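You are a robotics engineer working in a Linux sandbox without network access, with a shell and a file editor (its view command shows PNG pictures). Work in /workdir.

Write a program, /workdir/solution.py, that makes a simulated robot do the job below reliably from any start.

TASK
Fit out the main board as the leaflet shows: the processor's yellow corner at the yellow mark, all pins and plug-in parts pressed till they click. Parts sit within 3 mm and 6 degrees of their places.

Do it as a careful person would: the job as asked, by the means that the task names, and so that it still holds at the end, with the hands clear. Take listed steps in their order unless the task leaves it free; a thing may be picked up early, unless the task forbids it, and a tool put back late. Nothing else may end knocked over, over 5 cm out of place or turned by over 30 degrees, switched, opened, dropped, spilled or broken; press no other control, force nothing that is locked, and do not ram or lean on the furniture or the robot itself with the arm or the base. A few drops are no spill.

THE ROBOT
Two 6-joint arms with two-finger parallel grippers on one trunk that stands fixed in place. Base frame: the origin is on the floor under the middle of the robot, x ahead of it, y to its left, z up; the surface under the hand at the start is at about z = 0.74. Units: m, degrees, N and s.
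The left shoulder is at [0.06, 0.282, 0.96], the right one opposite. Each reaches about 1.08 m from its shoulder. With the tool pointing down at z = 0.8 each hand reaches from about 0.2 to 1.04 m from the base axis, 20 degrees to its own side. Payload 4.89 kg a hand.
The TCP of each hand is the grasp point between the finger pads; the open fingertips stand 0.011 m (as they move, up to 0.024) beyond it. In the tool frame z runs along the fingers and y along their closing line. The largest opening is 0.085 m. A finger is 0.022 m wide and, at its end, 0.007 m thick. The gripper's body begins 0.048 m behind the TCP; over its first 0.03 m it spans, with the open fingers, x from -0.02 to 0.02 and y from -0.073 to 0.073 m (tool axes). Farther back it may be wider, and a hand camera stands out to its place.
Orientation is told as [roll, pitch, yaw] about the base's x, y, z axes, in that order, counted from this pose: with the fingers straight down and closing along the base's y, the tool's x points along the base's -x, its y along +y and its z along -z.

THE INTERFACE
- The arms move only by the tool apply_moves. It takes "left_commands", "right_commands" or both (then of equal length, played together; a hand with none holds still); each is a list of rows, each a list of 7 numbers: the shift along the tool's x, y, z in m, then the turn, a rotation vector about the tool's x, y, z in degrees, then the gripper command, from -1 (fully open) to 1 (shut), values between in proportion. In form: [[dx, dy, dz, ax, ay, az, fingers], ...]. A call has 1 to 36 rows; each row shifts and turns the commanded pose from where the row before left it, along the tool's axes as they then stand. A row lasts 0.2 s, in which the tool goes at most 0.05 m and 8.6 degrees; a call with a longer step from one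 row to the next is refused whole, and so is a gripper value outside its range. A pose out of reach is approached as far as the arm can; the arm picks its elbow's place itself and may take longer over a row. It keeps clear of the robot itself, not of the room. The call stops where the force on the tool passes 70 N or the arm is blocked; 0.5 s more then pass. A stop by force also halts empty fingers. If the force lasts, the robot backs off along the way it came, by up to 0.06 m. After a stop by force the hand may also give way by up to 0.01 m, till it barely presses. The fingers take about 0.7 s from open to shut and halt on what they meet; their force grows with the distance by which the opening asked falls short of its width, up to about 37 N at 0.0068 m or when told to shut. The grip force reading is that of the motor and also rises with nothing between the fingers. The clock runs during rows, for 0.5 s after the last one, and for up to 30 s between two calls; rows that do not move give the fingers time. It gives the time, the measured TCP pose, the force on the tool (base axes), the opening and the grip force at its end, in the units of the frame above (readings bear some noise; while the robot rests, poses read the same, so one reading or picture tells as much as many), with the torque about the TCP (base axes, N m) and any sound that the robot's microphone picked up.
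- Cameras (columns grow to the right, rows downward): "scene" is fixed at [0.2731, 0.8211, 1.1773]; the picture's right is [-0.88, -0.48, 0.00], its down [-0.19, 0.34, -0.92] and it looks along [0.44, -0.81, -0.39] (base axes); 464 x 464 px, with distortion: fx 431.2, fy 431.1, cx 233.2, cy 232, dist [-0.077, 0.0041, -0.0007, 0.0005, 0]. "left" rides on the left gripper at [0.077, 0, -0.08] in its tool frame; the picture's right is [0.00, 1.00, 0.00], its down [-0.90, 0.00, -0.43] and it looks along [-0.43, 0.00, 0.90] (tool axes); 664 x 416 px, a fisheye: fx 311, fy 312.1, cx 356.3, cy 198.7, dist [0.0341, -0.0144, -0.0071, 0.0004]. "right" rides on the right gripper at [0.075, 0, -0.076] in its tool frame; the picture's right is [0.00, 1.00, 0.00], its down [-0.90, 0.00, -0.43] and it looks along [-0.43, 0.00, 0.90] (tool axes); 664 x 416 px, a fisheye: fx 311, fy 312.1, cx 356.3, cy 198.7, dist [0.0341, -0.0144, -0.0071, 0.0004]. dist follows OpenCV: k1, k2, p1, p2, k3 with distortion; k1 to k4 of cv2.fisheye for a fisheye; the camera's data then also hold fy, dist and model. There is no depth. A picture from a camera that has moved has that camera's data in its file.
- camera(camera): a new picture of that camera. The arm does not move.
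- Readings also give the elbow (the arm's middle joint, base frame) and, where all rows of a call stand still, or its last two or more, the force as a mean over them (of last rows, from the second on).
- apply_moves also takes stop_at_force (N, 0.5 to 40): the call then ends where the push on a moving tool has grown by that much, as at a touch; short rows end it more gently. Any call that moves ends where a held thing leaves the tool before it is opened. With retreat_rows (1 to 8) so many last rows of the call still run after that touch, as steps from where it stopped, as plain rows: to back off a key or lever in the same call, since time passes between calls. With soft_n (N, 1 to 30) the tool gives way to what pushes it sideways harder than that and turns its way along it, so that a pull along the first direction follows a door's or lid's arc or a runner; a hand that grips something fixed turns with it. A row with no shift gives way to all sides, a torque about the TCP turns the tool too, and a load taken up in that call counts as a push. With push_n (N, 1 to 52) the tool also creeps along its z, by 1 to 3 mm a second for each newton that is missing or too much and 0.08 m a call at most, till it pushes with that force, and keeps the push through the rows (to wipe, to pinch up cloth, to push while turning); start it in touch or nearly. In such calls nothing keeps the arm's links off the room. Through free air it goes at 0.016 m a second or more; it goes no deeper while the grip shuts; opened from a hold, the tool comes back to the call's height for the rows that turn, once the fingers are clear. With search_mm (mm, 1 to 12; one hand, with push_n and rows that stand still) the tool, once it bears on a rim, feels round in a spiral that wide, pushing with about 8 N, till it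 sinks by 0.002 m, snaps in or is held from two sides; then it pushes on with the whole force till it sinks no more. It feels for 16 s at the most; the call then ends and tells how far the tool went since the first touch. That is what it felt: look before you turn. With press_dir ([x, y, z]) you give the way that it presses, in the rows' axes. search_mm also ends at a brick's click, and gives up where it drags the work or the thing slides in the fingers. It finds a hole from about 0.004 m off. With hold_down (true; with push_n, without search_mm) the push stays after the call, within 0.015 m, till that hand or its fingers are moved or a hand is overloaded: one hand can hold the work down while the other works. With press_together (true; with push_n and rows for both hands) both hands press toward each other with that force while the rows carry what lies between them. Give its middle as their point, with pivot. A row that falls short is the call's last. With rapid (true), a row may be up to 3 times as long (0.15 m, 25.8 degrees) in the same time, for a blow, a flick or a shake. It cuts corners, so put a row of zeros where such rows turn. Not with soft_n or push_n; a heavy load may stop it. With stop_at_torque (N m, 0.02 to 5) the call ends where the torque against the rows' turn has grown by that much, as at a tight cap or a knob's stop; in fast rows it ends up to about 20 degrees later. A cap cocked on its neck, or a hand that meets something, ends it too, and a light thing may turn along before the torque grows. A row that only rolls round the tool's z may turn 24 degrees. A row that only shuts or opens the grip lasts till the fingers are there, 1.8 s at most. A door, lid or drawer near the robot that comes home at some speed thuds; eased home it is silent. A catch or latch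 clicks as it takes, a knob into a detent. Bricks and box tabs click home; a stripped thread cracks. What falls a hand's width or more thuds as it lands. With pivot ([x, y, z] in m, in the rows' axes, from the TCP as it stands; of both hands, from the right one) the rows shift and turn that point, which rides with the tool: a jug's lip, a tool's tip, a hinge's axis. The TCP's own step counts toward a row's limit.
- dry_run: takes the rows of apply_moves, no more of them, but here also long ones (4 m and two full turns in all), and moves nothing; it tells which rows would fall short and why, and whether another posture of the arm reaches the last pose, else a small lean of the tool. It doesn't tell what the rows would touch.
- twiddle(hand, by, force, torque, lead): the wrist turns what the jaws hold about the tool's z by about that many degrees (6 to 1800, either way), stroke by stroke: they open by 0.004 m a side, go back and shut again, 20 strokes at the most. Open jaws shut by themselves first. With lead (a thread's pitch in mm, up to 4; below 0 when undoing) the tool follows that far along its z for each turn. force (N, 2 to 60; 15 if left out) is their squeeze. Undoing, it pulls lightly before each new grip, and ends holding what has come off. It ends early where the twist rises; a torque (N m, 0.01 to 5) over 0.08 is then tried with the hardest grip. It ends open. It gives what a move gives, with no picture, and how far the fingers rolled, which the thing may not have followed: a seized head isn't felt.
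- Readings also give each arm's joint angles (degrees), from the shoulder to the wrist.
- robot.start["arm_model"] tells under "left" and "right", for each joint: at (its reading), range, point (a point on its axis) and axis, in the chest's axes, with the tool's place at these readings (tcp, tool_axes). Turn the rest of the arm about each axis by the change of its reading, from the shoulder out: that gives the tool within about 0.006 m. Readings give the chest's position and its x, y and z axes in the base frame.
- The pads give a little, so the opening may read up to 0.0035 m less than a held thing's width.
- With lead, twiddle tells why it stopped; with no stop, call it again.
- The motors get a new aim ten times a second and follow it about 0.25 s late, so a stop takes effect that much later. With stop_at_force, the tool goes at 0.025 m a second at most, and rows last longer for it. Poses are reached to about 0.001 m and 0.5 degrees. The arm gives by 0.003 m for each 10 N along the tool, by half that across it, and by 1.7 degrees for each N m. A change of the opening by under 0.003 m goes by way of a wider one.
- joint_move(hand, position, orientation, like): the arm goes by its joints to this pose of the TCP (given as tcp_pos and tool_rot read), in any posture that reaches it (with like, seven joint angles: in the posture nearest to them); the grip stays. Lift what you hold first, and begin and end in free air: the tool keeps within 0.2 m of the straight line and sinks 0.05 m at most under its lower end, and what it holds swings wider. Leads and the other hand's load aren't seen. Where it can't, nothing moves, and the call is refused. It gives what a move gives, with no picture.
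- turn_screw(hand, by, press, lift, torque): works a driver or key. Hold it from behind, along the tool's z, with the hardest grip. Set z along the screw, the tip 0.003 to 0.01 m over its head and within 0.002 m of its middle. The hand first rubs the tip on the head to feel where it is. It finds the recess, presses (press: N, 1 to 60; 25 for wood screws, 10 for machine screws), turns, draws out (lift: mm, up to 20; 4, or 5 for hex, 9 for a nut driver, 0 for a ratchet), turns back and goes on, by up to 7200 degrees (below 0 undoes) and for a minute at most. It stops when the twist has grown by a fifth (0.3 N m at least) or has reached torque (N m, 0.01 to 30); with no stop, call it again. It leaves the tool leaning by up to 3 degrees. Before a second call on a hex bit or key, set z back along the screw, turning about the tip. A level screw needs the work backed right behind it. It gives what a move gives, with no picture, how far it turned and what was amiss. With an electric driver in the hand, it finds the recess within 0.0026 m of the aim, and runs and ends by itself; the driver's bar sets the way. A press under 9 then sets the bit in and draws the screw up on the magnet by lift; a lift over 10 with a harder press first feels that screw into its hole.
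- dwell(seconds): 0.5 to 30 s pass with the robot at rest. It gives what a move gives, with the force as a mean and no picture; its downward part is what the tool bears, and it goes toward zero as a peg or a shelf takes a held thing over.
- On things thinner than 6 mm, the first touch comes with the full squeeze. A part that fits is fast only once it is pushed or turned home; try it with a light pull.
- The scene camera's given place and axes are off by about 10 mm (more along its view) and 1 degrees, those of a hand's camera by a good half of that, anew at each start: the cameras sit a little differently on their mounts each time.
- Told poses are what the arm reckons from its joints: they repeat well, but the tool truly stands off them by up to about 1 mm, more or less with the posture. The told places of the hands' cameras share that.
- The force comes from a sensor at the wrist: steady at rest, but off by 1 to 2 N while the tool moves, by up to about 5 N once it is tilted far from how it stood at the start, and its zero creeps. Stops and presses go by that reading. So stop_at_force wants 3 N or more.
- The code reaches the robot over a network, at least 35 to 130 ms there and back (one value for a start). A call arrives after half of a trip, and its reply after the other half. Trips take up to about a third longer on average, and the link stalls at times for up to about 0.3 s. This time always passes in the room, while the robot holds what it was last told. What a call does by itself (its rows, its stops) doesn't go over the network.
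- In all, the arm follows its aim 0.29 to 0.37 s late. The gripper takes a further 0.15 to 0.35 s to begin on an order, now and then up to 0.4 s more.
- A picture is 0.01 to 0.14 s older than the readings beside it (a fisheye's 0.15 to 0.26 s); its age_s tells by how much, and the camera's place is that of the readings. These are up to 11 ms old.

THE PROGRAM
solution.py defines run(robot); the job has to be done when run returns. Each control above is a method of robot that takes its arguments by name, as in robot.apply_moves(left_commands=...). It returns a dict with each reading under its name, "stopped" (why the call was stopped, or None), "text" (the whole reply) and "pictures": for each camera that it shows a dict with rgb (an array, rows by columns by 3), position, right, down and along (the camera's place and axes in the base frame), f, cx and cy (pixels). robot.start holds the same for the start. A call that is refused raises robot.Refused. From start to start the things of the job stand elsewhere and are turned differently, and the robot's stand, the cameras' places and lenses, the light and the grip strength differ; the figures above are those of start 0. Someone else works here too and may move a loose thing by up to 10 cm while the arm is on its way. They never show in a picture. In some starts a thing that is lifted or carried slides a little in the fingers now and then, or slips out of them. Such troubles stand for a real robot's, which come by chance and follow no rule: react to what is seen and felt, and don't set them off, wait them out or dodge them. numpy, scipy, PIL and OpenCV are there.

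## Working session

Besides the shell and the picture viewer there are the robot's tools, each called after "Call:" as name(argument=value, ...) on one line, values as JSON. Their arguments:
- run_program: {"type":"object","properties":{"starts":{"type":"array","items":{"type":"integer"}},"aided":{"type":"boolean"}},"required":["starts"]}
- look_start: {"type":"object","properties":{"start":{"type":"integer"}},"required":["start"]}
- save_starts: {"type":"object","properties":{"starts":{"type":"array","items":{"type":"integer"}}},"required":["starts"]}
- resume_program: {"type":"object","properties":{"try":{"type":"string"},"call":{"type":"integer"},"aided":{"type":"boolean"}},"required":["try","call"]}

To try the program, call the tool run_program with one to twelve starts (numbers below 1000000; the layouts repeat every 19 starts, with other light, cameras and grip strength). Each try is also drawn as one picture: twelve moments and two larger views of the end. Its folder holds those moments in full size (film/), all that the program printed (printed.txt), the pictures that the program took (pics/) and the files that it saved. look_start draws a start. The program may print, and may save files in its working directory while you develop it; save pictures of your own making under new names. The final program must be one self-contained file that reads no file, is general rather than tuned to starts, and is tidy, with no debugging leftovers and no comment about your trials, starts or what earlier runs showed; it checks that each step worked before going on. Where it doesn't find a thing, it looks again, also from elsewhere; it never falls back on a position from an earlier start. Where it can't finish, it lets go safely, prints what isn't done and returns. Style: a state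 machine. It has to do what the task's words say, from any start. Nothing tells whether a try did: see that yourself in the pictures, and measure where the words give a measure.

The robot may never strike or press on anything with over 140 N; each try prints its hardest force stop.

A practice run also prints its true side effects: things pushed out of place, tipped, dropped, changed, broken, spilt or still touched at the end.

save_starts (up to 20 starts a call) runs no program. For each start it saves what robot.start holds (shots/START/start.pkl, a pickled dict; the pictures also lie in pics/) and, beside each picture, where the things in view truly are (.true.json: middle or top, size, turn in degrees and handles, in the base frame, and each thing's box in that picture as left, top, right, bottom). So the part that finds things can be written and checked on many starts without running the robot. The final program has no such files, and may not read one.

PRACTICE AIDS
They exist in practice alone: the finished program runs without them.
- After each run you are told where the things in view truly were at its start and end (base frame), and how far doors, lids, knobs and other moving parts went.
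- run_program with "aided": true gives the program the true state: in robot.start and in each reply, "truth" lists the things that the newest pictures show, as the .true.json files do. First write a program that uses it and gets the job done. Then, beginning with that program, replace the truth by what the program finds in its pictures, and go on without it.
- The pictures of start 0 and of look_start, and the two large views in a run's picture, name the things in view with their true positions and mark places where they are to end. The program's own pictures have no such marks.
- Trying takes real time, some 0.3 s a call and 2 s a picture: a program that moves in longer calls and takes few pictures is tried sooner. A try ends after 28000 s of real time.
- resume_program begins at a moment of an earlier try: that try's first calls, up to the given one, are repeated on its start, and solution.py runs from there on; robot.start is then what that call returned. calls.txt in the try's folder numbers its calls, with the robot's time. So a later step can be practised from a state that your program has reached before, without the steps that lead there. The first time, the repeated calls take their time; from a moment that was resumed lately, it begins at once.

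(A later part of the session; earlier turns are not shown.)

```bash
cd /workdir && ls -la . src dev exp && wc -l src/*.py && cat src/a_geometry.py
```

```text
.:
total 88
drwxr-xr-x 10 agent agent  4096 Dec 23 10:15 .
drwxr-xr-x 22 root  root   4096 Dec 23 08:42 ..
drwxr-xr-x  2 agent agent  4096 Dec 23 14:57 dev
drwxr-xr-x  2 agent agent  4096 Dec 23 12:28 exp
drwxr-xr-x  2 agent agent  4096 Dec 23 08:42 pics
drwxr-xr-x 36 agent agent  4096 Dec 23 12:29 runs
drwxr-xr-x 21 agent agent  4096 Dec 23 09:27 shots
-rw-r--r--  1 agent agent 46208 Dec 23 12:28 solution.py
drwxr-xr-x  2 agent agent  4096 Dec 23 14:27 src
drwxr-xr-x  3 agent agent  4096 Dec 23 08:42 start0
drwxr-xr-x  2 agent agent  4096 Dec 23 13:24 v

dev:
total 244
drwxr-xr-x  2 agent agent  4096 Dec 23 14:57 .
drwxr-xr-x 10 agent agent  4096 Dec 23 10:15 ..
-rw-r--r--  1 agent agent  4927 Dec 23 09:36 ba.py
-rw-r--r--  1 agent agent  2914 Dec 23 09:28 base.py
-rw-r--r--  1 agent agent   435 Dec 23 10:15 build.py
-rw-r--r--  1 agent agent  2214 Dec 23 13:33 detect.py
-rw-r--r--  1 agent agent   205 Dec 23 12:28 edit.py
-rw-r--r--  1 agent agent  2353 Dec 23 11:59 fitparts.py
-rw-r--r--  1 agent agent   569 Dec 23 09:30 io_.py
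-rw-r--r--  1 agent agent  4435 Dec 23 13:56 layout0.pkl
-rw-r--r--  1 agent agent  4435 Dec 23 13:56 layout1.pkl
-rw-r--r--  1 agent agent  4435 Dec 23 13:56 layout10.pkl
-rw-r--r--  1 agent agent  4435 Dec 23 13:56 layout11.pkl
-rw-r--r--  1 agent agent  4435 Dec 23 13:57 layout12.pkl
-rw-r--r--  1 agent agent  4435 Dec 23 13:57 layout13.pkl
-rw-r--r--  1 agent agent  4435 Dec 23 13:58 layout14.pkl
-rw-r--r--  1 agent agent  4435 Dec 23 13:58 layout15.pkl
-rw-r--r--  1 agent agent  4435 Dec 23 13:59 layout16.pkl
-rw-r--r--  1 agent agent  4435 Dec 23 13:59 layout17.pkl
-rw-r--r--  1 agent agent  4435 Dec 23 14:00 layout18.pkl
-rw-r--r--  1 agent agent  4435 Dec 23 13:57 layout2.pkl
-rw-r--r--  1 agent agent  4435 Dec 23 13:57 layout3.pkl
-rw-r--r--  1 agent agent  4435 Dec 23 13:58 layout4.pkl
-rw-r--r--  1 agent agent  4435 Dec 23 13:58 layout5.pkl
-rw-r--r--  1 agent agent  4435 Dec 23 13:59 layout6.pkl
-rw-r--r--  1 agent agent  4435 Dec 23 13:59 layout7.pkl
-rw-r--r--  1 agent agent  4435 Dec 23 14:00 layout8.pkl
-rw-r--r--  1 agent agent  4435 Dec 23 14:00 layout9.pkl
-rw-r--r--  1 agent agent 10302 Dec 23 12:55 lib.py
-rw-r--r--  1 agent agent 12597 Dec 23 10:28 mounts.pkl
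-rw-r--r--  1 agent agent  5808 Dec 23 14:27 old_arms.py
-rw-r--r--  1 agent agent  1439 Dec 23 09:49 ortho.py
-rwxr-xr-x  1 agent agent   140 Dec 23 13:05 par.sh
-rw-r--r--  1 agent agent  2219 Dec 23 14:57 plans.py
-rw-r--r--  1 agent agent   252 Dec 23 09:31 truth.py

exp:
total 36
drwxr-xr-x  2 agent agent 4096 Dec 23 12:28 .
drwxr-xr-x 10 agent agent 4096 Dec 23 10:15 ..
-rw-r--r--  1 agent agent 1142 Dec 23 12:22 noise.py
-rw-r--r--  1 agent agent 5769 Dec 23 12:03 phys.py
-rw-r--r--  1 agent agent 6200 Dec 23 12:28 phys2.py
-rw-r--r--  1 agent agent 3313 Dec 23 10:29 show.py
-rw-r--r--  1 agent agent 1443 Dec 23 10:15 survey.py

src:
total 112
drwxr-xr-x  2 agent agent  4096 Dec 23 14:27 .
drwxr-xr-x 10 agent agent  4096 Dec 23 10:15 ..
-rw-r--r--  1 agent agent 13014 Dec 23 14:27 a_geometry.py
-rw-r--r--  1 agent agent 17793 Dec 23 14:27 b_things.py
-rw-r--r--  1 agent agent 13091 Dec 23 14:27 c_vision.py
-rw-r--r--  1 agent agent 16992 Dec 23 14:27 d_finding.py
-rw-r--r--  1 agent agent 10232 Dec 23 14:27 e_arms.py
-rw-r--r--  1 agent agent 16549 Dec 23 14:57 f_plans.py
  303 src/a_geometry.py
  299 src/b_things.py
  251 src/c_vision.py
  309 src/d_finding.py
  197 src/e_arms.py
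  296 src/f_plans.py
 1655 total
"""Fits out the main board as the leaflet shows.

Lengths are in metres, except in the descriptions of shapes, which are in millimetres.
A pose is a 4 x 4 matrix.
"""
import copy
import functools
import itertools
import re

import cv2
import numpy as np
from scipy.spatial.transform import Rotation

MM = 0.001
TABLE_Z = 0.74
X, Y, Z = np.eye(3)
RANDOM = np.random.default_rng(0)


# ---------------------------------------------------------------- poses

def unit(v):
    v = np.asarray(v, float)
    return v / (np.linalg.norm(v, axis=-1, keepdims=True) + 1e-12)


def dot(a, b):
    return np.sum(a * b, -1)


def pose(place=(0, 0, 0), axes=np.eye(3)):
    T = np.zeros(np.broadcast_shapes(np.shape(place)[:-1], axes.shape[:-2]) + (4, 4))
    T[..., :3, :3], T[..., :3, 3], T[..., 3, 3] = axes, place, 1
    return T


def shift(x=0.0, y=0.0, z=0.0):
    """A pure shift, given in millimetres."""
    return pose(np.array([x, y, z]) * MM)


def turn(axis, degrees):
    return pose(axes=Rotation.from_rotvec(np.multiply.outer(np.radians(degrees), unit(axis))).as_matrix())


def frame(place, z, y):
    """The pose with this z axis whose y axis is as near to y as can be."""
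    x, z = np.broadcast_arrays(unit(np.cross(y, z)), unit(z))
    return pose(place, np.stack([x, np.cross(z, x), z], -1))


def inverse(T):
    back = T[..., :3, :3].swapaxes(-1, -2)
    return pose(-(back @ T[..., :3, 3:])[..., 0], back)


def apply(T, points):
    return np.asarray(points) @ T[:3, :3].T + T[:3, 3]


def carried(poses, points):
    """The points as each of several poses places them."""
    return points @ poses[..., :3, :3].swapaxes(-1, -2) + poses[..., None, :3, 3]


def twisted(T, twist, centre):
    """T shifted by twist[:3] and turned by the rotation vector twist[3:] about centre."""
    R = Rotation.from_rotvec(twist[3:]).as_matrix()
    return pose(R @ (T[:3, 3] - centre) + centre + twist[:3], R @ T[:3, :3])


def rotation_vector(R):
    return Rotation.from_matrix(R[:3, :3]).as_rotvec()


def angle_between(A, B):
    return np.degrees(np.arccos(np.clip((np.sum(A[..., :3, :3] * B[..., :3, :3], (-1, -2)) - 1) / 2, -1, 1)))


def distance_between(A, B):
    return np.linalg.norm(A[..., :3, 3] - B[..., :3, 3], axis=-1)


def blend(A, B, share):
    twist = np.r_[B[:3, 3] - A[:3, 3], rotation_vector(B @ inverse(A))]
    return twisted(A, twist * share, A[:3, 3])


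def lifted(T, height):
    return pose(np.multiply.outer(height, Z)) @ T


def backed(tool, length):
    """The tool drawn back along its fingers."""
    return tool @ pose(np.multiply.outer(length, -Z))


def thinned(points, step):
    """One point for each cube of this size."""
    return points[np.unique(np.round(points / step), axis=0, return_index=True)[1]]


def heading(v):
    return np.degrees(np.arctan2(v[1], v[0]))


DOWN = turn(Y, 180)


# ---------------------------------------------------------------- shapes

PRISM_AXES = {"z": np.eye(3), "x": np.eye(3)[:, [1, 2, 0]], "y": np.eye(3)[:, [0, 2, 1]]}
MOST_SIDES = 12


class Solid:
    """A convex prism: an outline in the two other coordinates, drawn out along one axis."""

    def __init__(self, outline, span, colour, axis="z", radius=0.0, sharp=True):
        outline = np.asarray(outline, float) * MM
        following = np.roll(outline, -1, 0)
        if np.sum(outline[:, 0] * following[:, 1] - outline[:, 1] * following[:, 0]) < 0:
            outline = outline[::-1]
        self.outline, self.span = outline, np.sort(np.array(span, float)) * MM
        self.colour, self.radius, self.sharp = colour, radius * MM, sharp
        self.place = pose(axes=PRISM_AXES[axis])

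    def moved(self, T):
        other = copy.copy(self)
        other.place = T @ self.place
        return other

    def sides(self):
        start = self.outline
        run = np.roll(start, -1, 0) - start
        return start, run, unit(np.column_stack([run[:, 1], -run[:, 0], np.zeros(len(run))]))

    def corners(self):
        return apply(self.place, np.vstack([np.column_stack([self.outline, np.full(len(self.outline), z)])
                                            for z in self.span]))

    def planes(self):
        """Rows (normal, offset): a point is inside where normal . point <= offset for all."""
        start, _, out = self.sides()
        normals = np.vstack([Z, -Z, out]) @ self.place[:3, :3].T
        offsets = np.r_[self.span[1], -self.span[0], np.sum(out[:, :2] * start, 1)] + normals @ self.place[:3, 3]
        return np.column_stack([normals, offsets])[np.minimum(np.arange(MOST_SIDES + 2), len(offsets) - 1)]

    def rim(self, step):
        """Points round the outline, with the directions along it and out of it."""
        if self.radius:
            count = max(8, int(2 * np.pi * self.radius / step))
            a = np.arange(count) * 2 * np.pi / count
            out = np.column_stack([np.cos(a), np.sin(a), 0 * a])
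            return np.r_[self.outline.mean(0), 0] + out * self.radius, np.cross(Z, out), out
        start, run, out = self.sides()
        counts = np.maximum(1, np.round(np.linalg.norm(run, axis=1) / step)).astype(int)
        side = np.repeat(np.arange(len(run)), counts)
        share = np.concatenate([(np.arange(n) + 0.5) / n for n in counts])
        points = np.column_stack([start[side] + run[side] * share[:, None], 0 * share])
        return points, np.cross(Z, out[side]), out[side]

    def levels(self, step):
        count = int(round(np.ptp(self.span) / step))
        return self.span[0] + (np.arange(count) + 0.5) / max(count, 1) * np.ptp(self.span)

    def edges(self, step):
        """Rows (point, direction, normal of one face, normal of the other) along the sharp edges."""
        points, along, out = self.rim(step)
        rows = [np.stack([points + z * Z, along, out, 0 * out + cap], 1) for z, cap in zip(self.span, (-Z, Z))]
        if not self.radius:
            start, _, out = self.sides()
            corner = np.column_stack([start, np.zeros(len(start))])
            rows += [np.stack([corner + z * Z, 0 * out + Z, out, np.roll(out, 1, 0)], 1) for z in self.levels(step)]
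        rows = np.concatenate(rows) @ self.place[:3, :3].T
        rows[:, 0] += self.place[:3, 3]
        return rows

    def contour(self, eye, step):
        """Points and directions along the two lines that bound a cylinder as seen from eye."""
        middle = self.outline.mean(0)
        towards = apply(inverse(self.place), eye)[:2] - middle
        spread = np.arccos(min(1.0, self.radius / (np.linalg.norm(towards) + 1e-9)))
        angles = np.arctan2(towards[1], towards[0]) + np.array([-spread, spread])
        points = np.array([np.r_[middle + self.radius * np.array([np.cos(a), np.sin(a)]), z]
                           for a in angles for z in self.levels(step)]).reshape(-1, 3)
        return apply(self.place, points), np.tile(self.place[:3, 2], (len(points), 1))

    def skin(self, step):
        """Points spread over the surface, and their normals."""
        rim, _, out = self.rim(step)
        heights = self.levels(step)
        points, normals = [rim + z * Z for z in heights], [out] * len(heights)
        low, size = self.outline.min(0), np.ptp(self.outline, axis=0)
        counts = np.maximum(1, np.round(size / step)).astype(int)
        grid = low + (np.indices(counts).reshape(2, -1).T + 0.5) / counts * size
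        start, _, side = self.sides()
        grid = grid[np.all(grid @ side[:, :2].T <= np.sum(side[:, :2] * start, 1), axis=1)]
        for z, cap in zip(self.span, (-Z, Z)):
            points.append(np.column_stack([grid, np.full(len(grid), z)]))
            normals.append(np.tile(cap, (len(grid), 1)))
        return apply(self.place, np.vstack(points)), np.vstack(normals) @ self.place[:3, :3].T


def block(x, y, z, colour, sharp=True):
    """A box from its three ranges; a single number stands for a width centred on zero."""
    x, y, z = [(-r / 2, r / 2) if np.isscalar(r) else r for r in (x, y, z)]
    return Solid([(x[0], y[0]), (x[1], y[0]), (x[1], y[1]), (x[0], y[1])], z, colour, sharp=sharp)


def rod(centre, diameter, span, colour, axis="z", sharp=True):
    a = np.arange(MOST_SIDES) * 2 * np.pi / MOST_SIDES
    outline = np.array(centre) + np.column_stack([np.cos(a), np.sin(a)]) * diameter / 2
    return Solid(outline, span, colour, axis, diameter / 2, sharp)


def link(a, b, radius, span, colour, axis="z", sharp=False):
    """A flat bar with rounded ends about the points a and b."""
    angles = np.radians(heading(np.subtract(b, a)) + np.linspace(-90, 90, 5))
    arc = np.column_stack([np.cos(angles), np.sin(angles)]) * radius
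    return Solid(np.vstack([b + arc, a - arc]), span, colour, axis, sharp=sharp)


def placed(solids, x=0.0, y=0.0, z=0.0, yaw=0.0):
    return [s.moved(shift(x, y, z) @ turn(Z, yaw)) for s in solids]


class Shape:
    """A union of convex solids that can be drawn, matched to pictures and kept clear of."""

    def __init__(self, solids, step=2.0):
        self.solids, self.step = solids, step * MM
        self.planes = np.array([s.planes() for s in solids])
        corners = [s.corners() for s in solids]
        self.corners = np.vstack(corners)
        self.middles = np.array([c.mean(0) for c in corners])
        self.radii = np.array([np.linalg.norm(c - m, axis=1).max() for c, m in zip(corners, self.middles)])
        self.middle = (self.corners.min(0) + self.corners.max(0)) / 2
        self.radius = np.linalg.norm(self.corners - self.middle, axis=1).max()
        self.colours = np.array([COLOUR_INDEX[s.colour] for s in solids])

    def edges(self):
        rows = np.concatenate([s.edges(self.step) for s in self.solids if s.sharp] + [np.zeros((0, 4, 3))])
        return rows[self.clearance(rows[:, 0], MM) > -0.1 * MM]

    def skin(self):
        """Points on the outside in no order, with their normals and colours."""
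        samples = [s.skin(self.step * 1.25) for s in self.solids]
        points, normals = [np.vstack(column) for column in zip(*samples)]
        owner = np.repeat(np.arange(len(samples)), [len(p) for p, _ in samples])
        for distance in (0.2, 2, 4):
            bare = self.clearance(points + normals * distance * MM, MM) > 0
            points, normals, owner = points[bare], normals[bare], owner[bare]
        order = np.random.default_rng(0).permutation(len(points))
        return points[order], normals[order], self.colours[owner[order]]

    def tips(self):
        """The corners that stand out farthest."""
        directions = np.random.default_rng(0).normal(size=(3, 200))
        return self.corners[np.unique((self.corners @ directions).argmax(0))]

    def cloud(self):
        """Points that fence the shape in."""
        points = np.vstack([self.skin[0]] + [s.edges(self.step * 1.25)[:, 0] for s in self.solids])
        return np.vstack([self.corners, thinned(points, self.step)])

    def clearance(self, points, reach=0.02):
        """How far each point is outside, up to reach; below zero it is inside."""
        result = np.full(len(points), reach)
        for planes, middle, radius in zip(self.planes, self.middles, self.radii):
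            near = np.nonzero(np.sum((points - middle) ** 2, 1) < (radius + reach) ** 2)[0]
            if len(near):
                result[near] = np.minimum(result[near], (points[near] @ planes[:, :3].T - planes[:, 3]).max(1))
        return result

    def cast(self, eye, rays):
        """For each ray from eye: how far it goes, the solid that it hits (or -1) and the normal there."""
        to_middle = self.middles - eye
        ahead = rays @ to_middle.T
        ray, solid = np.nonzero(np.sum(to_middle ** 2, 1) - np.maximum(ahead, 0) ** 2 < self.radii ** 2)
        gap = (self.planes[..., 3] - self.planes[..., :3] @ eye)[solid]
        rate = np.einsum("pfk,pk->pf", self.planes[solid, :, :3], rays[ray])
        crossing = gap / np.where(np.abs(rate) < 1e-9, 1e-9, rate)
        entering = np.where(rate <= -1e-9, crossing, -np.inf)
        enter, leave = entering.max(1), np.where(rate > -1e-9, crossing, np.inf).min(1)
        hits = np.nonzero((enter < leave) & (enter > 0))[0]
        hits = hits[np.argsort(-enter[hits])]
        depth, owner, normal = np.full(len(rays), np.inf), np.full(len(rays), -1), np.zeros((len(rays), 3))
        depth[ray[hits]], owner[ray[hits]] = enter[hits], solid[hits]
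        normal[ray[hits]] = self.planes[solid[hits], entering[hits].argmax(1), :3]
        return depth, owner, normal

    def outline_from(self, eye):
        """Points and directions along all edges that face eye."""
        point, along, one, other = self.edges.transpose(1, 0, 2)
        facing = (np.sum((eye - point) * one, 1) > 0) | (np.sum((eye - point) * other, 1) > 0)
        rows = [(point[facing], along[facing])] + [s.contour(eye, self.step) for s in self.solids if s.radius and s.sharp]
        return [np.vstack(column) for column in zip(*rows)]
```

```bash
cd /workdir && cat src/b_things.py
```

```text
# ---------------------------------------------------------------- what the things look like

PALETTE = {
    "black": (39, 37, 35), "dark": (15, 15, 15), "white": (168, 165, 152), "silver": (135, 130, 124),
    "grey": (84, 84, 84), "frame": (48, 49, 48), "green": (41, 75, 50), "blue": (51, 68, 113),
    "gold": (130, 95, 30), "yellow": (155, 128, 36), "red": (135, 45, 42), "orange": (135, 75, 32),
    "teal": (47, 98, 94), "purple": (86, 57, 109), "pad": (108, 108, 106), "rubber": (33, 33, 32),
    "slate": (62, 61, 58), "brass": (70, 48, 18), "pink": (150, 80, 100), "lime": (75, 110, 45), "sky": (55, 95, 130), "any": (110, 110, 110),
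    "table": (170, 168, 150), "blue mat": (63, 82, 105), "green mat": (60, 81, 66), "grey mat": (118, 123, 116),
}
# How much brighter and how much darker a surface may look, as natural logarithms.
SHADING = {"silver": (0.3, 0.6), "gold": (0.35, 0.6), "slate": (0.4, 0.3), "brass": (0.4, 0.35), "black": (0.35, 0.5), "white": (0.2, 0.35), "grey": (0.15, 0.4),
           "table": (0.12, 0.35), "blue mat": (0.15, 0.4), "green mat": (0.12, 0.4), "grey mat": (0.15, 0.4)}
COLOURS = np.array(list(PALETTE.values()), float)
COLOUR_INDEX = {name: index for index, name in enumerate(PALETTE)}
PAINT = 0.05


def finger_reach(opening):
    """How far the fingertips stand beyond the TCP."""
    return (np.sqrt(57.5 ** 2 - (opening / MM / 2 - 5.7) ** 2) - 33.0) * MM


@functools.lru_cache(maxsize=64)
def hand_shape(opening):
    """The gripper with its camera and wrist, in the tool frame."""
    half, tip = opening / MM / 2, finger_reach(opening) / MM
    root, knuckle = np.array([13.2, -77.5]), np.array([half + 7.5, tip - 44.5])
    swing = np.radians(heading(knuckle - root) - 49.94 - 6.7)
    crank = np.array([30.6, -83.5])
    crank_end, heel = crank + 31.7 * np.array([np.cos(swing), np.sin(swing)]), knuckle + (18, -6.5)

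    def pad(near, far, colour):
        outline = [(-11, tip - 37.4), (11, tip - 37.4), (11, tip - 3.9), (9.9, tip - 1.2), (7.2, tip - 0.1),
                   (-7.2, tip - 0.1), (-9.9, tip - 1.2), (-11, tip - 3.9)]
        return Solid(outline, (half + near, half + far), colour, "y")

    finger = [pad(-0.1, 1.2, "rubber"), pad(1.2, 6.3, "pad"),
              block(15, (half + 6.3, half + 13.8), (tip - 45, tip - 6.3), "black", False),
              link(root, knuckle, 6.5, (-17.7, 17.7), "black", "x"),
              link(root, root + (knuckle - root) * 0.58, 6.8, (-19.7, 19.7), "black", "x"),
              link(crank_end, heel, 6.5, (-13.7, 13.7), "black", "x"),
              link(knuckle, heel, 6.5, (-7.5, 7.5), "black", "x"),
              link(crank, crank_end, 8.5, (-7, 7), "black", "x")]
    palm = [(-19, -48), (19, -48), (43, -80), (38, -102), (-38, -102), (-43, -80)]
    body = [Solid(palm, (-14.7, 14.7), "black", "x", sharp=False),
            rod((0, 0), 80, (-290, -101), "black", sharp=False),
            block((-57, -29), 42, (-122, -82), "black", False)]
    camera = [block(28, 28, (-27, -1), "black", False).moved(shift(77, 0, -81) @ turn(Y, -25.5)),
              link((35, -128), (85, -100), 7, (-7, 7), "black", "y")]
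    return Shape(finger + placed(finger, yaw=180) + body + camera)


def socket(name, colour=None):
    length, width, top, own_colour, hole = SOCKETS[name]
    return [block(length, width, (0, top), colour or own_colour), block(*hole, (top, top + PAINT), "dark", False)]


def fence(length, width, top, colour, wall=1.4):
    half = [block(length, (width / 2 - wall, width / 2), (0, top), colour),
            block((length / 2 - wall, length / 2), width - 2 * wall, (0, top), colour)]
    return half + placed(half, yaw=180)


SOCKETS = {
    "buzzer": (15.2, 9.1, 8.2, "white", (10, 4.5)), "switch": (18.2, 10.5, 8.2, "red", (13, 6)),
    "coin cell": (24.8, 8, 10.3, "black", (20, 3)), "boot stick": (13.8, 7.5, 7.6, "silver", (9, 3)),
    "disk module": (19.3, 7.5, 7.1, "orange", (14, 2.5)), "security module": (21.2, 7.5, 7.1, "teal", (15, 2.5)),
    "memory card": (138.4, 6.6, 6, "blue", (133, 2)), "sound card": (6.7, 85.2, 9.3, "white", (2, 81)),
    "network card": (6.3, 26, 8.8, "black", (2, 21)),
}

# The leaflet's steps in their order: the part and where its foot ends up on the board.
STEPS = [
    ("processor", (35, 20, 5)), ("cooler", (35, 20, 9.7)),
    ("push pin", (-2.5, -17.5, 0.7)), ("push pin", (72.5, 57.5, 0.7)),
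    ("push pin", (72.5, -17.5, 0.7)), ("push pin", (-2.5, 57.5, 0.7)),
    ("narrow heat sink", (100, 22, 1.7)), ("square heat sink", (-57, -17, 1.7)),
    ("switch", (-61, -52, 0.8)), ("buzzer", (-27, 58, 1.0)), ("coin cell", (-99, -20, 0.6)),
    ("disk module", (-97, -79, 0.7)), ("boot stick", (-99, -47, 0.7)), ("security module", (-59, -79, 0.7)),
    ("memory card", (35, -50, 0.9)), ("memory card", (35, -74, 0.9)),
    ("sound card", (-102, 38, 0.7)), ("network card", (-64, 66, 0.7)),
]


def board_shape():
    """The bare board; z counts from the top of its sheet."""
    solids = [block(244, 206, (-19.6, -13), "frame", False), block((-112, 110), 184, (-13, -1.6), "frame", False),
              block((-115.5, 113.5), 191, (-1.6, 0), "green")]
    solids += [rod((x, y), 5.3, (0, 2), "silver") for x in (-111, 109) for y in (-91, 91)]
    capacitors = [(11 + 9.5 * i, 68) for i in range(6)] + [(81, 2 + 9 * i) for i in range(5)] \
        + [(-26, 10 + 10 * i) for i in range(3)]
    for centre in capacitors:
        solids += [rod(centre, 6, (0, 7.2), "black", sharp=False), rod(centre, 5.4, (7.2, 7.2 + PAINT), "silver")]
    for x, top, colour in (((-31, -15), 16, "silver"), ((-7, 24), 13, "blue"), ((33, 49), 16, "silver"),
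                           ((57, 75), 18, "silver"), ((83, 97), 14, "purple")):
        solids += [block(x, (79, 97), (0, top), colour)]
    solids += placed([block(52, 9, (0, 8), "white")], 37, -89.7)
    solids += placed([block(44.5, 44.5, (0, 5), "white"), block(32, 32, (5, 5 + PAINT), "gold")], 35, 20)
    corner = [block((12, 22.2), (19.8, 22.2), (5, 8), "white"), block((19.8, 22.2), (12, 19.8), (5, 8), "white"),
              rod((37.5, 37.5), 12.2, (0, 9.5), "black"), rod((37.5, 37.5), 4.8, (9.5, 9.5 + PAINT), "dark"),
              block((59.6, 62.4), 6, (0, 15), "black").moved(turn(Z, 45))]
    for yaw in (0, 90, 180, 270):
        solids += placed(corner, 35, 20, yaw=yaw)
    solids += placed(fence(18.8, 55, 4.6, "black") + [block(16, 52, (0, 1.5), "black", False)], 100, 22)
    solids += placed(fence(33, 33, 4.6, "black") + [block(30, 30, (0, 1.5), "black", False)], -57, -17)
    for name, (x, y, _) in STEPS:
        if name in SOCKETS:
            solids += placed(socket(name), x, y)
    return Shape(solids, 3.0)


def tray_shape(holders, extras):
    """A tray with its holders; z counts from the top of its plate."""
    solids = [s for name, (x, y, _), yaw in holders if name in SOCKETS for s in placed(socket(name, "grey"), x, y, yaw=yaw)]
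    return Shape([block(150, 240, (-4, 0), "grey")] + solids + extras, 3.0)


def room_shape():
    """The bench with its mats and the other people's work; the origin is the middle of the blue mat."""
    solids = [block((-470, 450), 2400, (-30, 0), "table", False), block(334, 640, (0, 0.2), "blue mat"),
              block(334, (335, 900), (0, 0.2), "green mat"), block(334, (-1000, -335), (0, 0.2), "grey mat"),
              block((-116, 16), (515, 625), (0, 25), "any", False), block((-146, 124), (-452, -368), (0, 14), "any", False),
              block((-132, 116), (-452, -384), (14, 40), "any", False),
              block((-100, 135), (-900, -485), (0, 75), "any", False)]
    key_caps = [(x, y) for x in (-122, -72, -22) for y in (372, 422, 472)] + [(43, 382), (43, 402), (34, 468), (52, 470)]
    solids += [rod(centre, 27, (0, 13), "any", sharp=False) for centre in key_caps]
    solids += [Solid([(170, 0), (330, 0), (330, 275)], span, "any", "y", sharp=False) for span in ((340, 700), (-800, -400))]
    return Shape(solids, 12.0)


def leaflet_shape():
    """The leaflet on its stand; the origin is the middle of its foot."""
    sheet = [block((0, 3), 420, (0, 297), "white"), block((-PAINT, 0), 390, (18, 285), "any", False)]
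    return Shape([s.moved(turn(Y, 30)) for s in sheet], 8.0)


# Where the parts are kept on each tray: the part, the place of its foot and its turn.
HOLDERS = [
    [("switch", (-50, -97, 1.5), 0), ("buzzer", (0, -97, 1.5), 0), ("coin cell", (50, -97, 1.5), 0),
     ("disk module", (-50, -52, 1.5), 0), ("security module", (0, -52, 1.5), 0), ("boot stick", (50, -52, 1.5), 0),
     ("network card", (9, 49, 1.5), -90), ("sound card", (-7, 100, 1.5), -90)],
    [("memory card", (-0.5, -94.5, 1.5), 0), ("memory card", (-0.5, -59.5, 1.5), 0), ("processor", (-52.3, 67.5, 13), 90)]
    + [("push pin", (x, -17.5, 1), 0) for x in (-57, -19, 19, 57)],
]
TRAYS = [
    tray_shape(HOLDERS[0], placed(fence(55, 18.8, 4.6, "grey"), -30, -5) + placed(fence(33, 33, 4.6, "grey"), 40, -5)),
    tray_shape(HOLDERS[1], placed([block(22, 22, (0, 13), "grey", False)], -52.3, 67.5)
               + [s for x in (-57, -19, 19, 57) for s in (rod((x, -17.5), 13.5, (0, 12), "grey"),
                                                          rod((x, -17.5), 4.8, (12, 12 + PAINT), "dark"))]),
]
BOARD, ROOM, LEAFLET = board_shape(), room_shape(), leaflet_shape()
MATS = Shape(ROOM.solids[1:4], 8.0)
BOARD_Z = TABLE_Z + 19.6 * MM


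def bevelled(length, width, span, bevel, colour):
    x, y = length / 2, width / 2
    half = [(x, bevel - y), (x, y - bevel), (x - bevel, y), (bevel - x, y)]
    return Solid(half + [(-a, -b) for a, b in half], span, colour)


def finned(length, width, top, counts, colour, shade):
    """A block of square fins: they stand in each other's shade, and only their tops are bright."""
    xs, ys = [np.linspace(1.2 - size / 2, size / 2 - 1.2, n) for size, n in zip((length, width), counts)]
    cap = block(2.4, 2.4, (top, top + PAINT), colour)
    return [block(length, width, (0, top), shade)] + [cap.moved(shift(x, y)) for x in xs for y in ys]


def processor_shape():
    sheet = [(-18.75, -14), (-14, -18.75), (18.75, -18.75), (18.75, 18.75), (-18.75, 18.75)]
    return Shape([Solid(sheet, (0, 1.5), "green"), block(30.6, 30.6, (1.5, 4.7), "silver"),
                  Solid([(-15.3, -15.3), (-7, -15.3), (-15.3, -7)], (4.7, 4.7 + PAINT), "yellow")])


def cooler_shape():
    leg = [block((30, 49), 8, (0, 4), "silver"), rod((53.03, 0), 12, (0, 4), "silver"),
           rod((53.03, 0), 5.5, (4, 4 + PAINT), "dark")]
    return Shape(finned(50, 50, 34, (10, 10), "silver", "slate") + [s for k in range(4) for s in placed(leg, yaw=45 + 90 * k)])


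def pin_shape():
    return Shape([rod((0, 0), 2.6, (0, 1.8), "white", sharp=False), rod((0, 0), 4.2, (1.8, 12.8), "white"),
                  rod((0, 0), 8.8, (12.8, 26.6), "white"), rod((0, 0), 12.6, (26.6, 42), "black")], 1.5)


def module_shape(colour, width, height, tab, notch, label):
    return Shape([block(width, 6.4, (7, height), colour), block((-tab / 2, notch - 1), 2.4, (0, 7), colour),
                  block((notch + 1, tab / 2), 2.4, (0, 7), colour),
                  block(width - 4, (-3.2 - PAINT, -3.2), label, "white")], 1.5)


def memory_shape():
    solids = [block(133, 1.3, (5.3, 31), "green"), block((-66.5, -13), 1.3, (0, 5.3), "green"),
              block((-11, 66.5), 1.3, (0, 5.3), "green")]
    solids += [block(x, 1.3 + 2 * PAINT, (0.9, 4.3), "gold") for x in ((-66, -15), (-10, 66))]
    solids += [block(11.3, 3.5, (12.6, 26.2), "black").moved(shift(15.8 * (k - 3.5))) for k in range(8)]
    return Shape(solids + [block((-58.1, -17.7), (-1.75 - PAINT, -1.75), (13.2, 25.5), "white")], 3.0)


def card_shape(colour, first, last, tab, notch, shoulder, jacks):
    solids = [block(1.6, (first, last), (shoulder, 56), colour), block(1.6, (-tab / 2, notch - 1), (0, shoulder), colour),
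              block(1.6, (notch + 1, tab / 2), (0, shoulder), colour),
              block((-2, 16), (last + 0.1, last + 0.9), (11.5, 64), "silver")]
    solids += [block(1.6 + 2 * PAINT, y, (0.7, 3.8), "gold") for y in ((1 - tab / 2, notch - 2), (notch + 2, tab / 2 - 1))]
    chips = [((11.7, 25.5), (29.7, 43.5)), ((31.4, 36.9), (34, 43)), ((31, 39.4), (21.3, 26.3))]
    solids += [block((0.8, 2.3), np.add(y, first), z, "black") for y, z in chips]
    solids += [rod((first + 8.2 + 8 * k, 17.3), 4.4, (0.8, 6.4), "silver", "x") for k in range(3)]
    return Shape(solids + [block((0.8, top), (last - depth, last), z, shade) for top, depth, z, shade in jacks], 3.0)


class Kind:
    """A sort of thing.

    turns: how many turns about its z axis look and fit the same.
    rests: the axes that often, then those that seldom point up when it lies about; capitals are negative axes.
    entry: how many mm its foot sinks into its place on the board.
    push: the force in N that surely makes it click, or 0 where it is only laid down.
    slips: the moves after which it still looks much the same.
    pivot: the middle of its one striking piece, if the rest may point any way unnoticed.
    closings: the lines along which the fingers may squeeze it.
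    button: the width in mm of a button on top, which is not to be pressed.
    """

    def __init__(self, name, shape, turns=1, rests="z", entry=0.0, push=20.0, slips=(), pivot=None, closings=(X, Y, Z),
                 button=0.0):
        self.name, self.shape, self.entry, self.push, self.button = name, shape, entry * MM, push, button * MM
        self.flat, self.slips, self.pivot, self.closings = rests == "z", slips, pivot, closings
        self.allowance = max(self.entry - 4 * MM, 0) if push else 5.5 * MM
        self.twins = turn(Z, np.arange(turns) * 360 / turns)
        ups = {"x": turn(Y, -90), "X": turn(Y, 90), "y": turn(X, 90), "Y": turn(X, -90), "z": np.eye(4), "Z": turn(X, 180)}
        self.rests = [np.array([ups[letter] for letter in group]) for group in rests.split()]

    def skin(self):
        """The surface that can come into view: points, normals and colours."""
        points, normals, colours = [column[:4000] for column in self.shape.skin]
        if self.flat:
            rays = points + normals * MM - 10 * Z
            bare = self.shape.cast(10 * Z, unit(rays))[0] > np.linalg.norm(rays, axis=1)
            points, normals, colours = points[bare], normals[bare], colours[bare]
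        return points.astype(np.float32), normals.astype(np.float32), colours

    def bulk(self):
        """The shape without its small details."""
        return Shape([s for s, radius in zip(self.shape.solids, self.shape.radii) if radius > 2 * MM], self.shape.step / MM)

    def odd(self, poses):
        """Whether each pose is one that the thing seldom rests in."""
        ups = (self.rests[0][:, None] @ self.twins)[..., 2, :3].reshape(-1, 3)
        return (poses[..., 2, :3] @ ups.T).max(-1) < 0.85

    def turn_between(self, A, poses):
        """By how many degrees each pose is turned from A or from the nearest of its twins."""
        traces = np.einsum("tij,...ij->...t", (A @ self.twins)[:, :3, :3], poses[..., :3, :3]).max(-1)
        return np.degrees(np.arccos(np.clip((traces - 1) / 2, -1, 1)))


def fin_slips(pitch, height):
    """The shifts and tilts that bring the tops of the fins onto their neighbours."""
    ways = (X, -X, Y, -Y)
    return [turn(way, np.degrees(pitch / height)) for way in ways] + [shift(*way * pitch) for way in ways]


HALF_TURN = [turn(Z, 180)]
SOUND_JACKS = [(13, 16, (15 + 12.3 * k, 26 + 12.3 * k), shade) for k, shade in enumerate(("pink", "lime", "sky"))]
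PARTS = {kind.name: kind for kind in [
    Kind("sound card", card_shape("red", -41, 57, 80, 24, 9, SOUND_JACKS), 1, "zxX yZ", 8.6),
    Kind("network card", card_shape("blue", -45, 29, 20, 4.5, 9, [(13, 16, (16, 34.3), "silver")]), 1, "zxX YZ", 8.1),
    Kind("memory card", memory_shape(), 1, "z yY", 5.1, slips=HALF_TURN),
    Kind("processor", processor_shape(), 1, "z Z", 3, 0, turn(Z, [90, 180, 270]), closings=(X, Y)),
    Kind("boot stick", Shape([block(9, 2.6, (0, 7), "silver"), bevelled(16, 8, (7, 40), 1.2, "yellow")], 1.5),
         2, "zy xZ", 6.9),
    Kind("disk module", module_shape("purple", 24, 40, 14, 3, (25.5, 35)), 1, "zyY xX", 6.4, slips=HALF_TURN),
    Kind("security module", module_shape("teal", 20, 28, 16, -3, (14.5, 24)), 1, "zyY xX", 6.4, slips=HALF_TURN),
    Kind("narrow heat sink", Shape(finned(14, 50, 22, (3, 10), "gold", "brass")), 2, "z xZ", 2.9, slips=fin_slips(5.5, 22)),
    Kind("square heat sink", Shape(finned(28, 28, 20, (6, 6), "gold", "brass")), 4, "z xZ", 2.9, slips=fin_slips(5.1, 20),
         closings=(X, Z)),
    Kind("switch", Shape([block(12.9, 5.2, (0, 8), "black"), block(19.6, 13.8, (8, 21.6), "red"),
                          rod((0, 0), 9, (21.6, 23.5), "silver")], 1.5), 2, "zxy Z", 7.4, closings=(X, Y), button=9),
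    Kind("cooler", cooler_shape(), 4, "z Zx", 5.3, 0, fin_slips(5.3, 34), closings=(X,)),
    Kind("push pin", pin_shape(), 12, "zx Z", 13, 30, pivot=34.3 * Z, closings=(X,)),
    Kind("coin cell", Shape([rod((0, 10), 20, (-1.6, 1.6), "silver", "y")], 1.5), 2, "zy", 9.7),
    Kind("buzzer", Shape([block(10, 4, (0, 8), "black"), rod((0, 0), 13.6, (8, 21.3), "black"),
                          rod((0, 0), 3, (21.3, 21.3 + PAINT), "silver")], 1.5), 2, "zxy Z", 7.2,
         slips=turn(Z, [20, -20, 45, 90, -45]), closings=turn(Z, np.arange(0, 180, 30))[:, :3, 0]),
]}


def stocked(tray, holders):
    """A tray with the parts in it that tell it from the other one."""
    parts = [s for name, place, yaw in holders for s in placed(PARTS[name].shape.solids, *place, yaw=yaw)]
    return Kind("tray", Shape(tray.solids + parts, 3.0), slips=HALF_TURN)


STOCKED_TRAYS = [stocked(TRAYS[0], HOLDERS[0][2:6]), stocked(TRAYS[1], HOLDERS[1][:3])]
```

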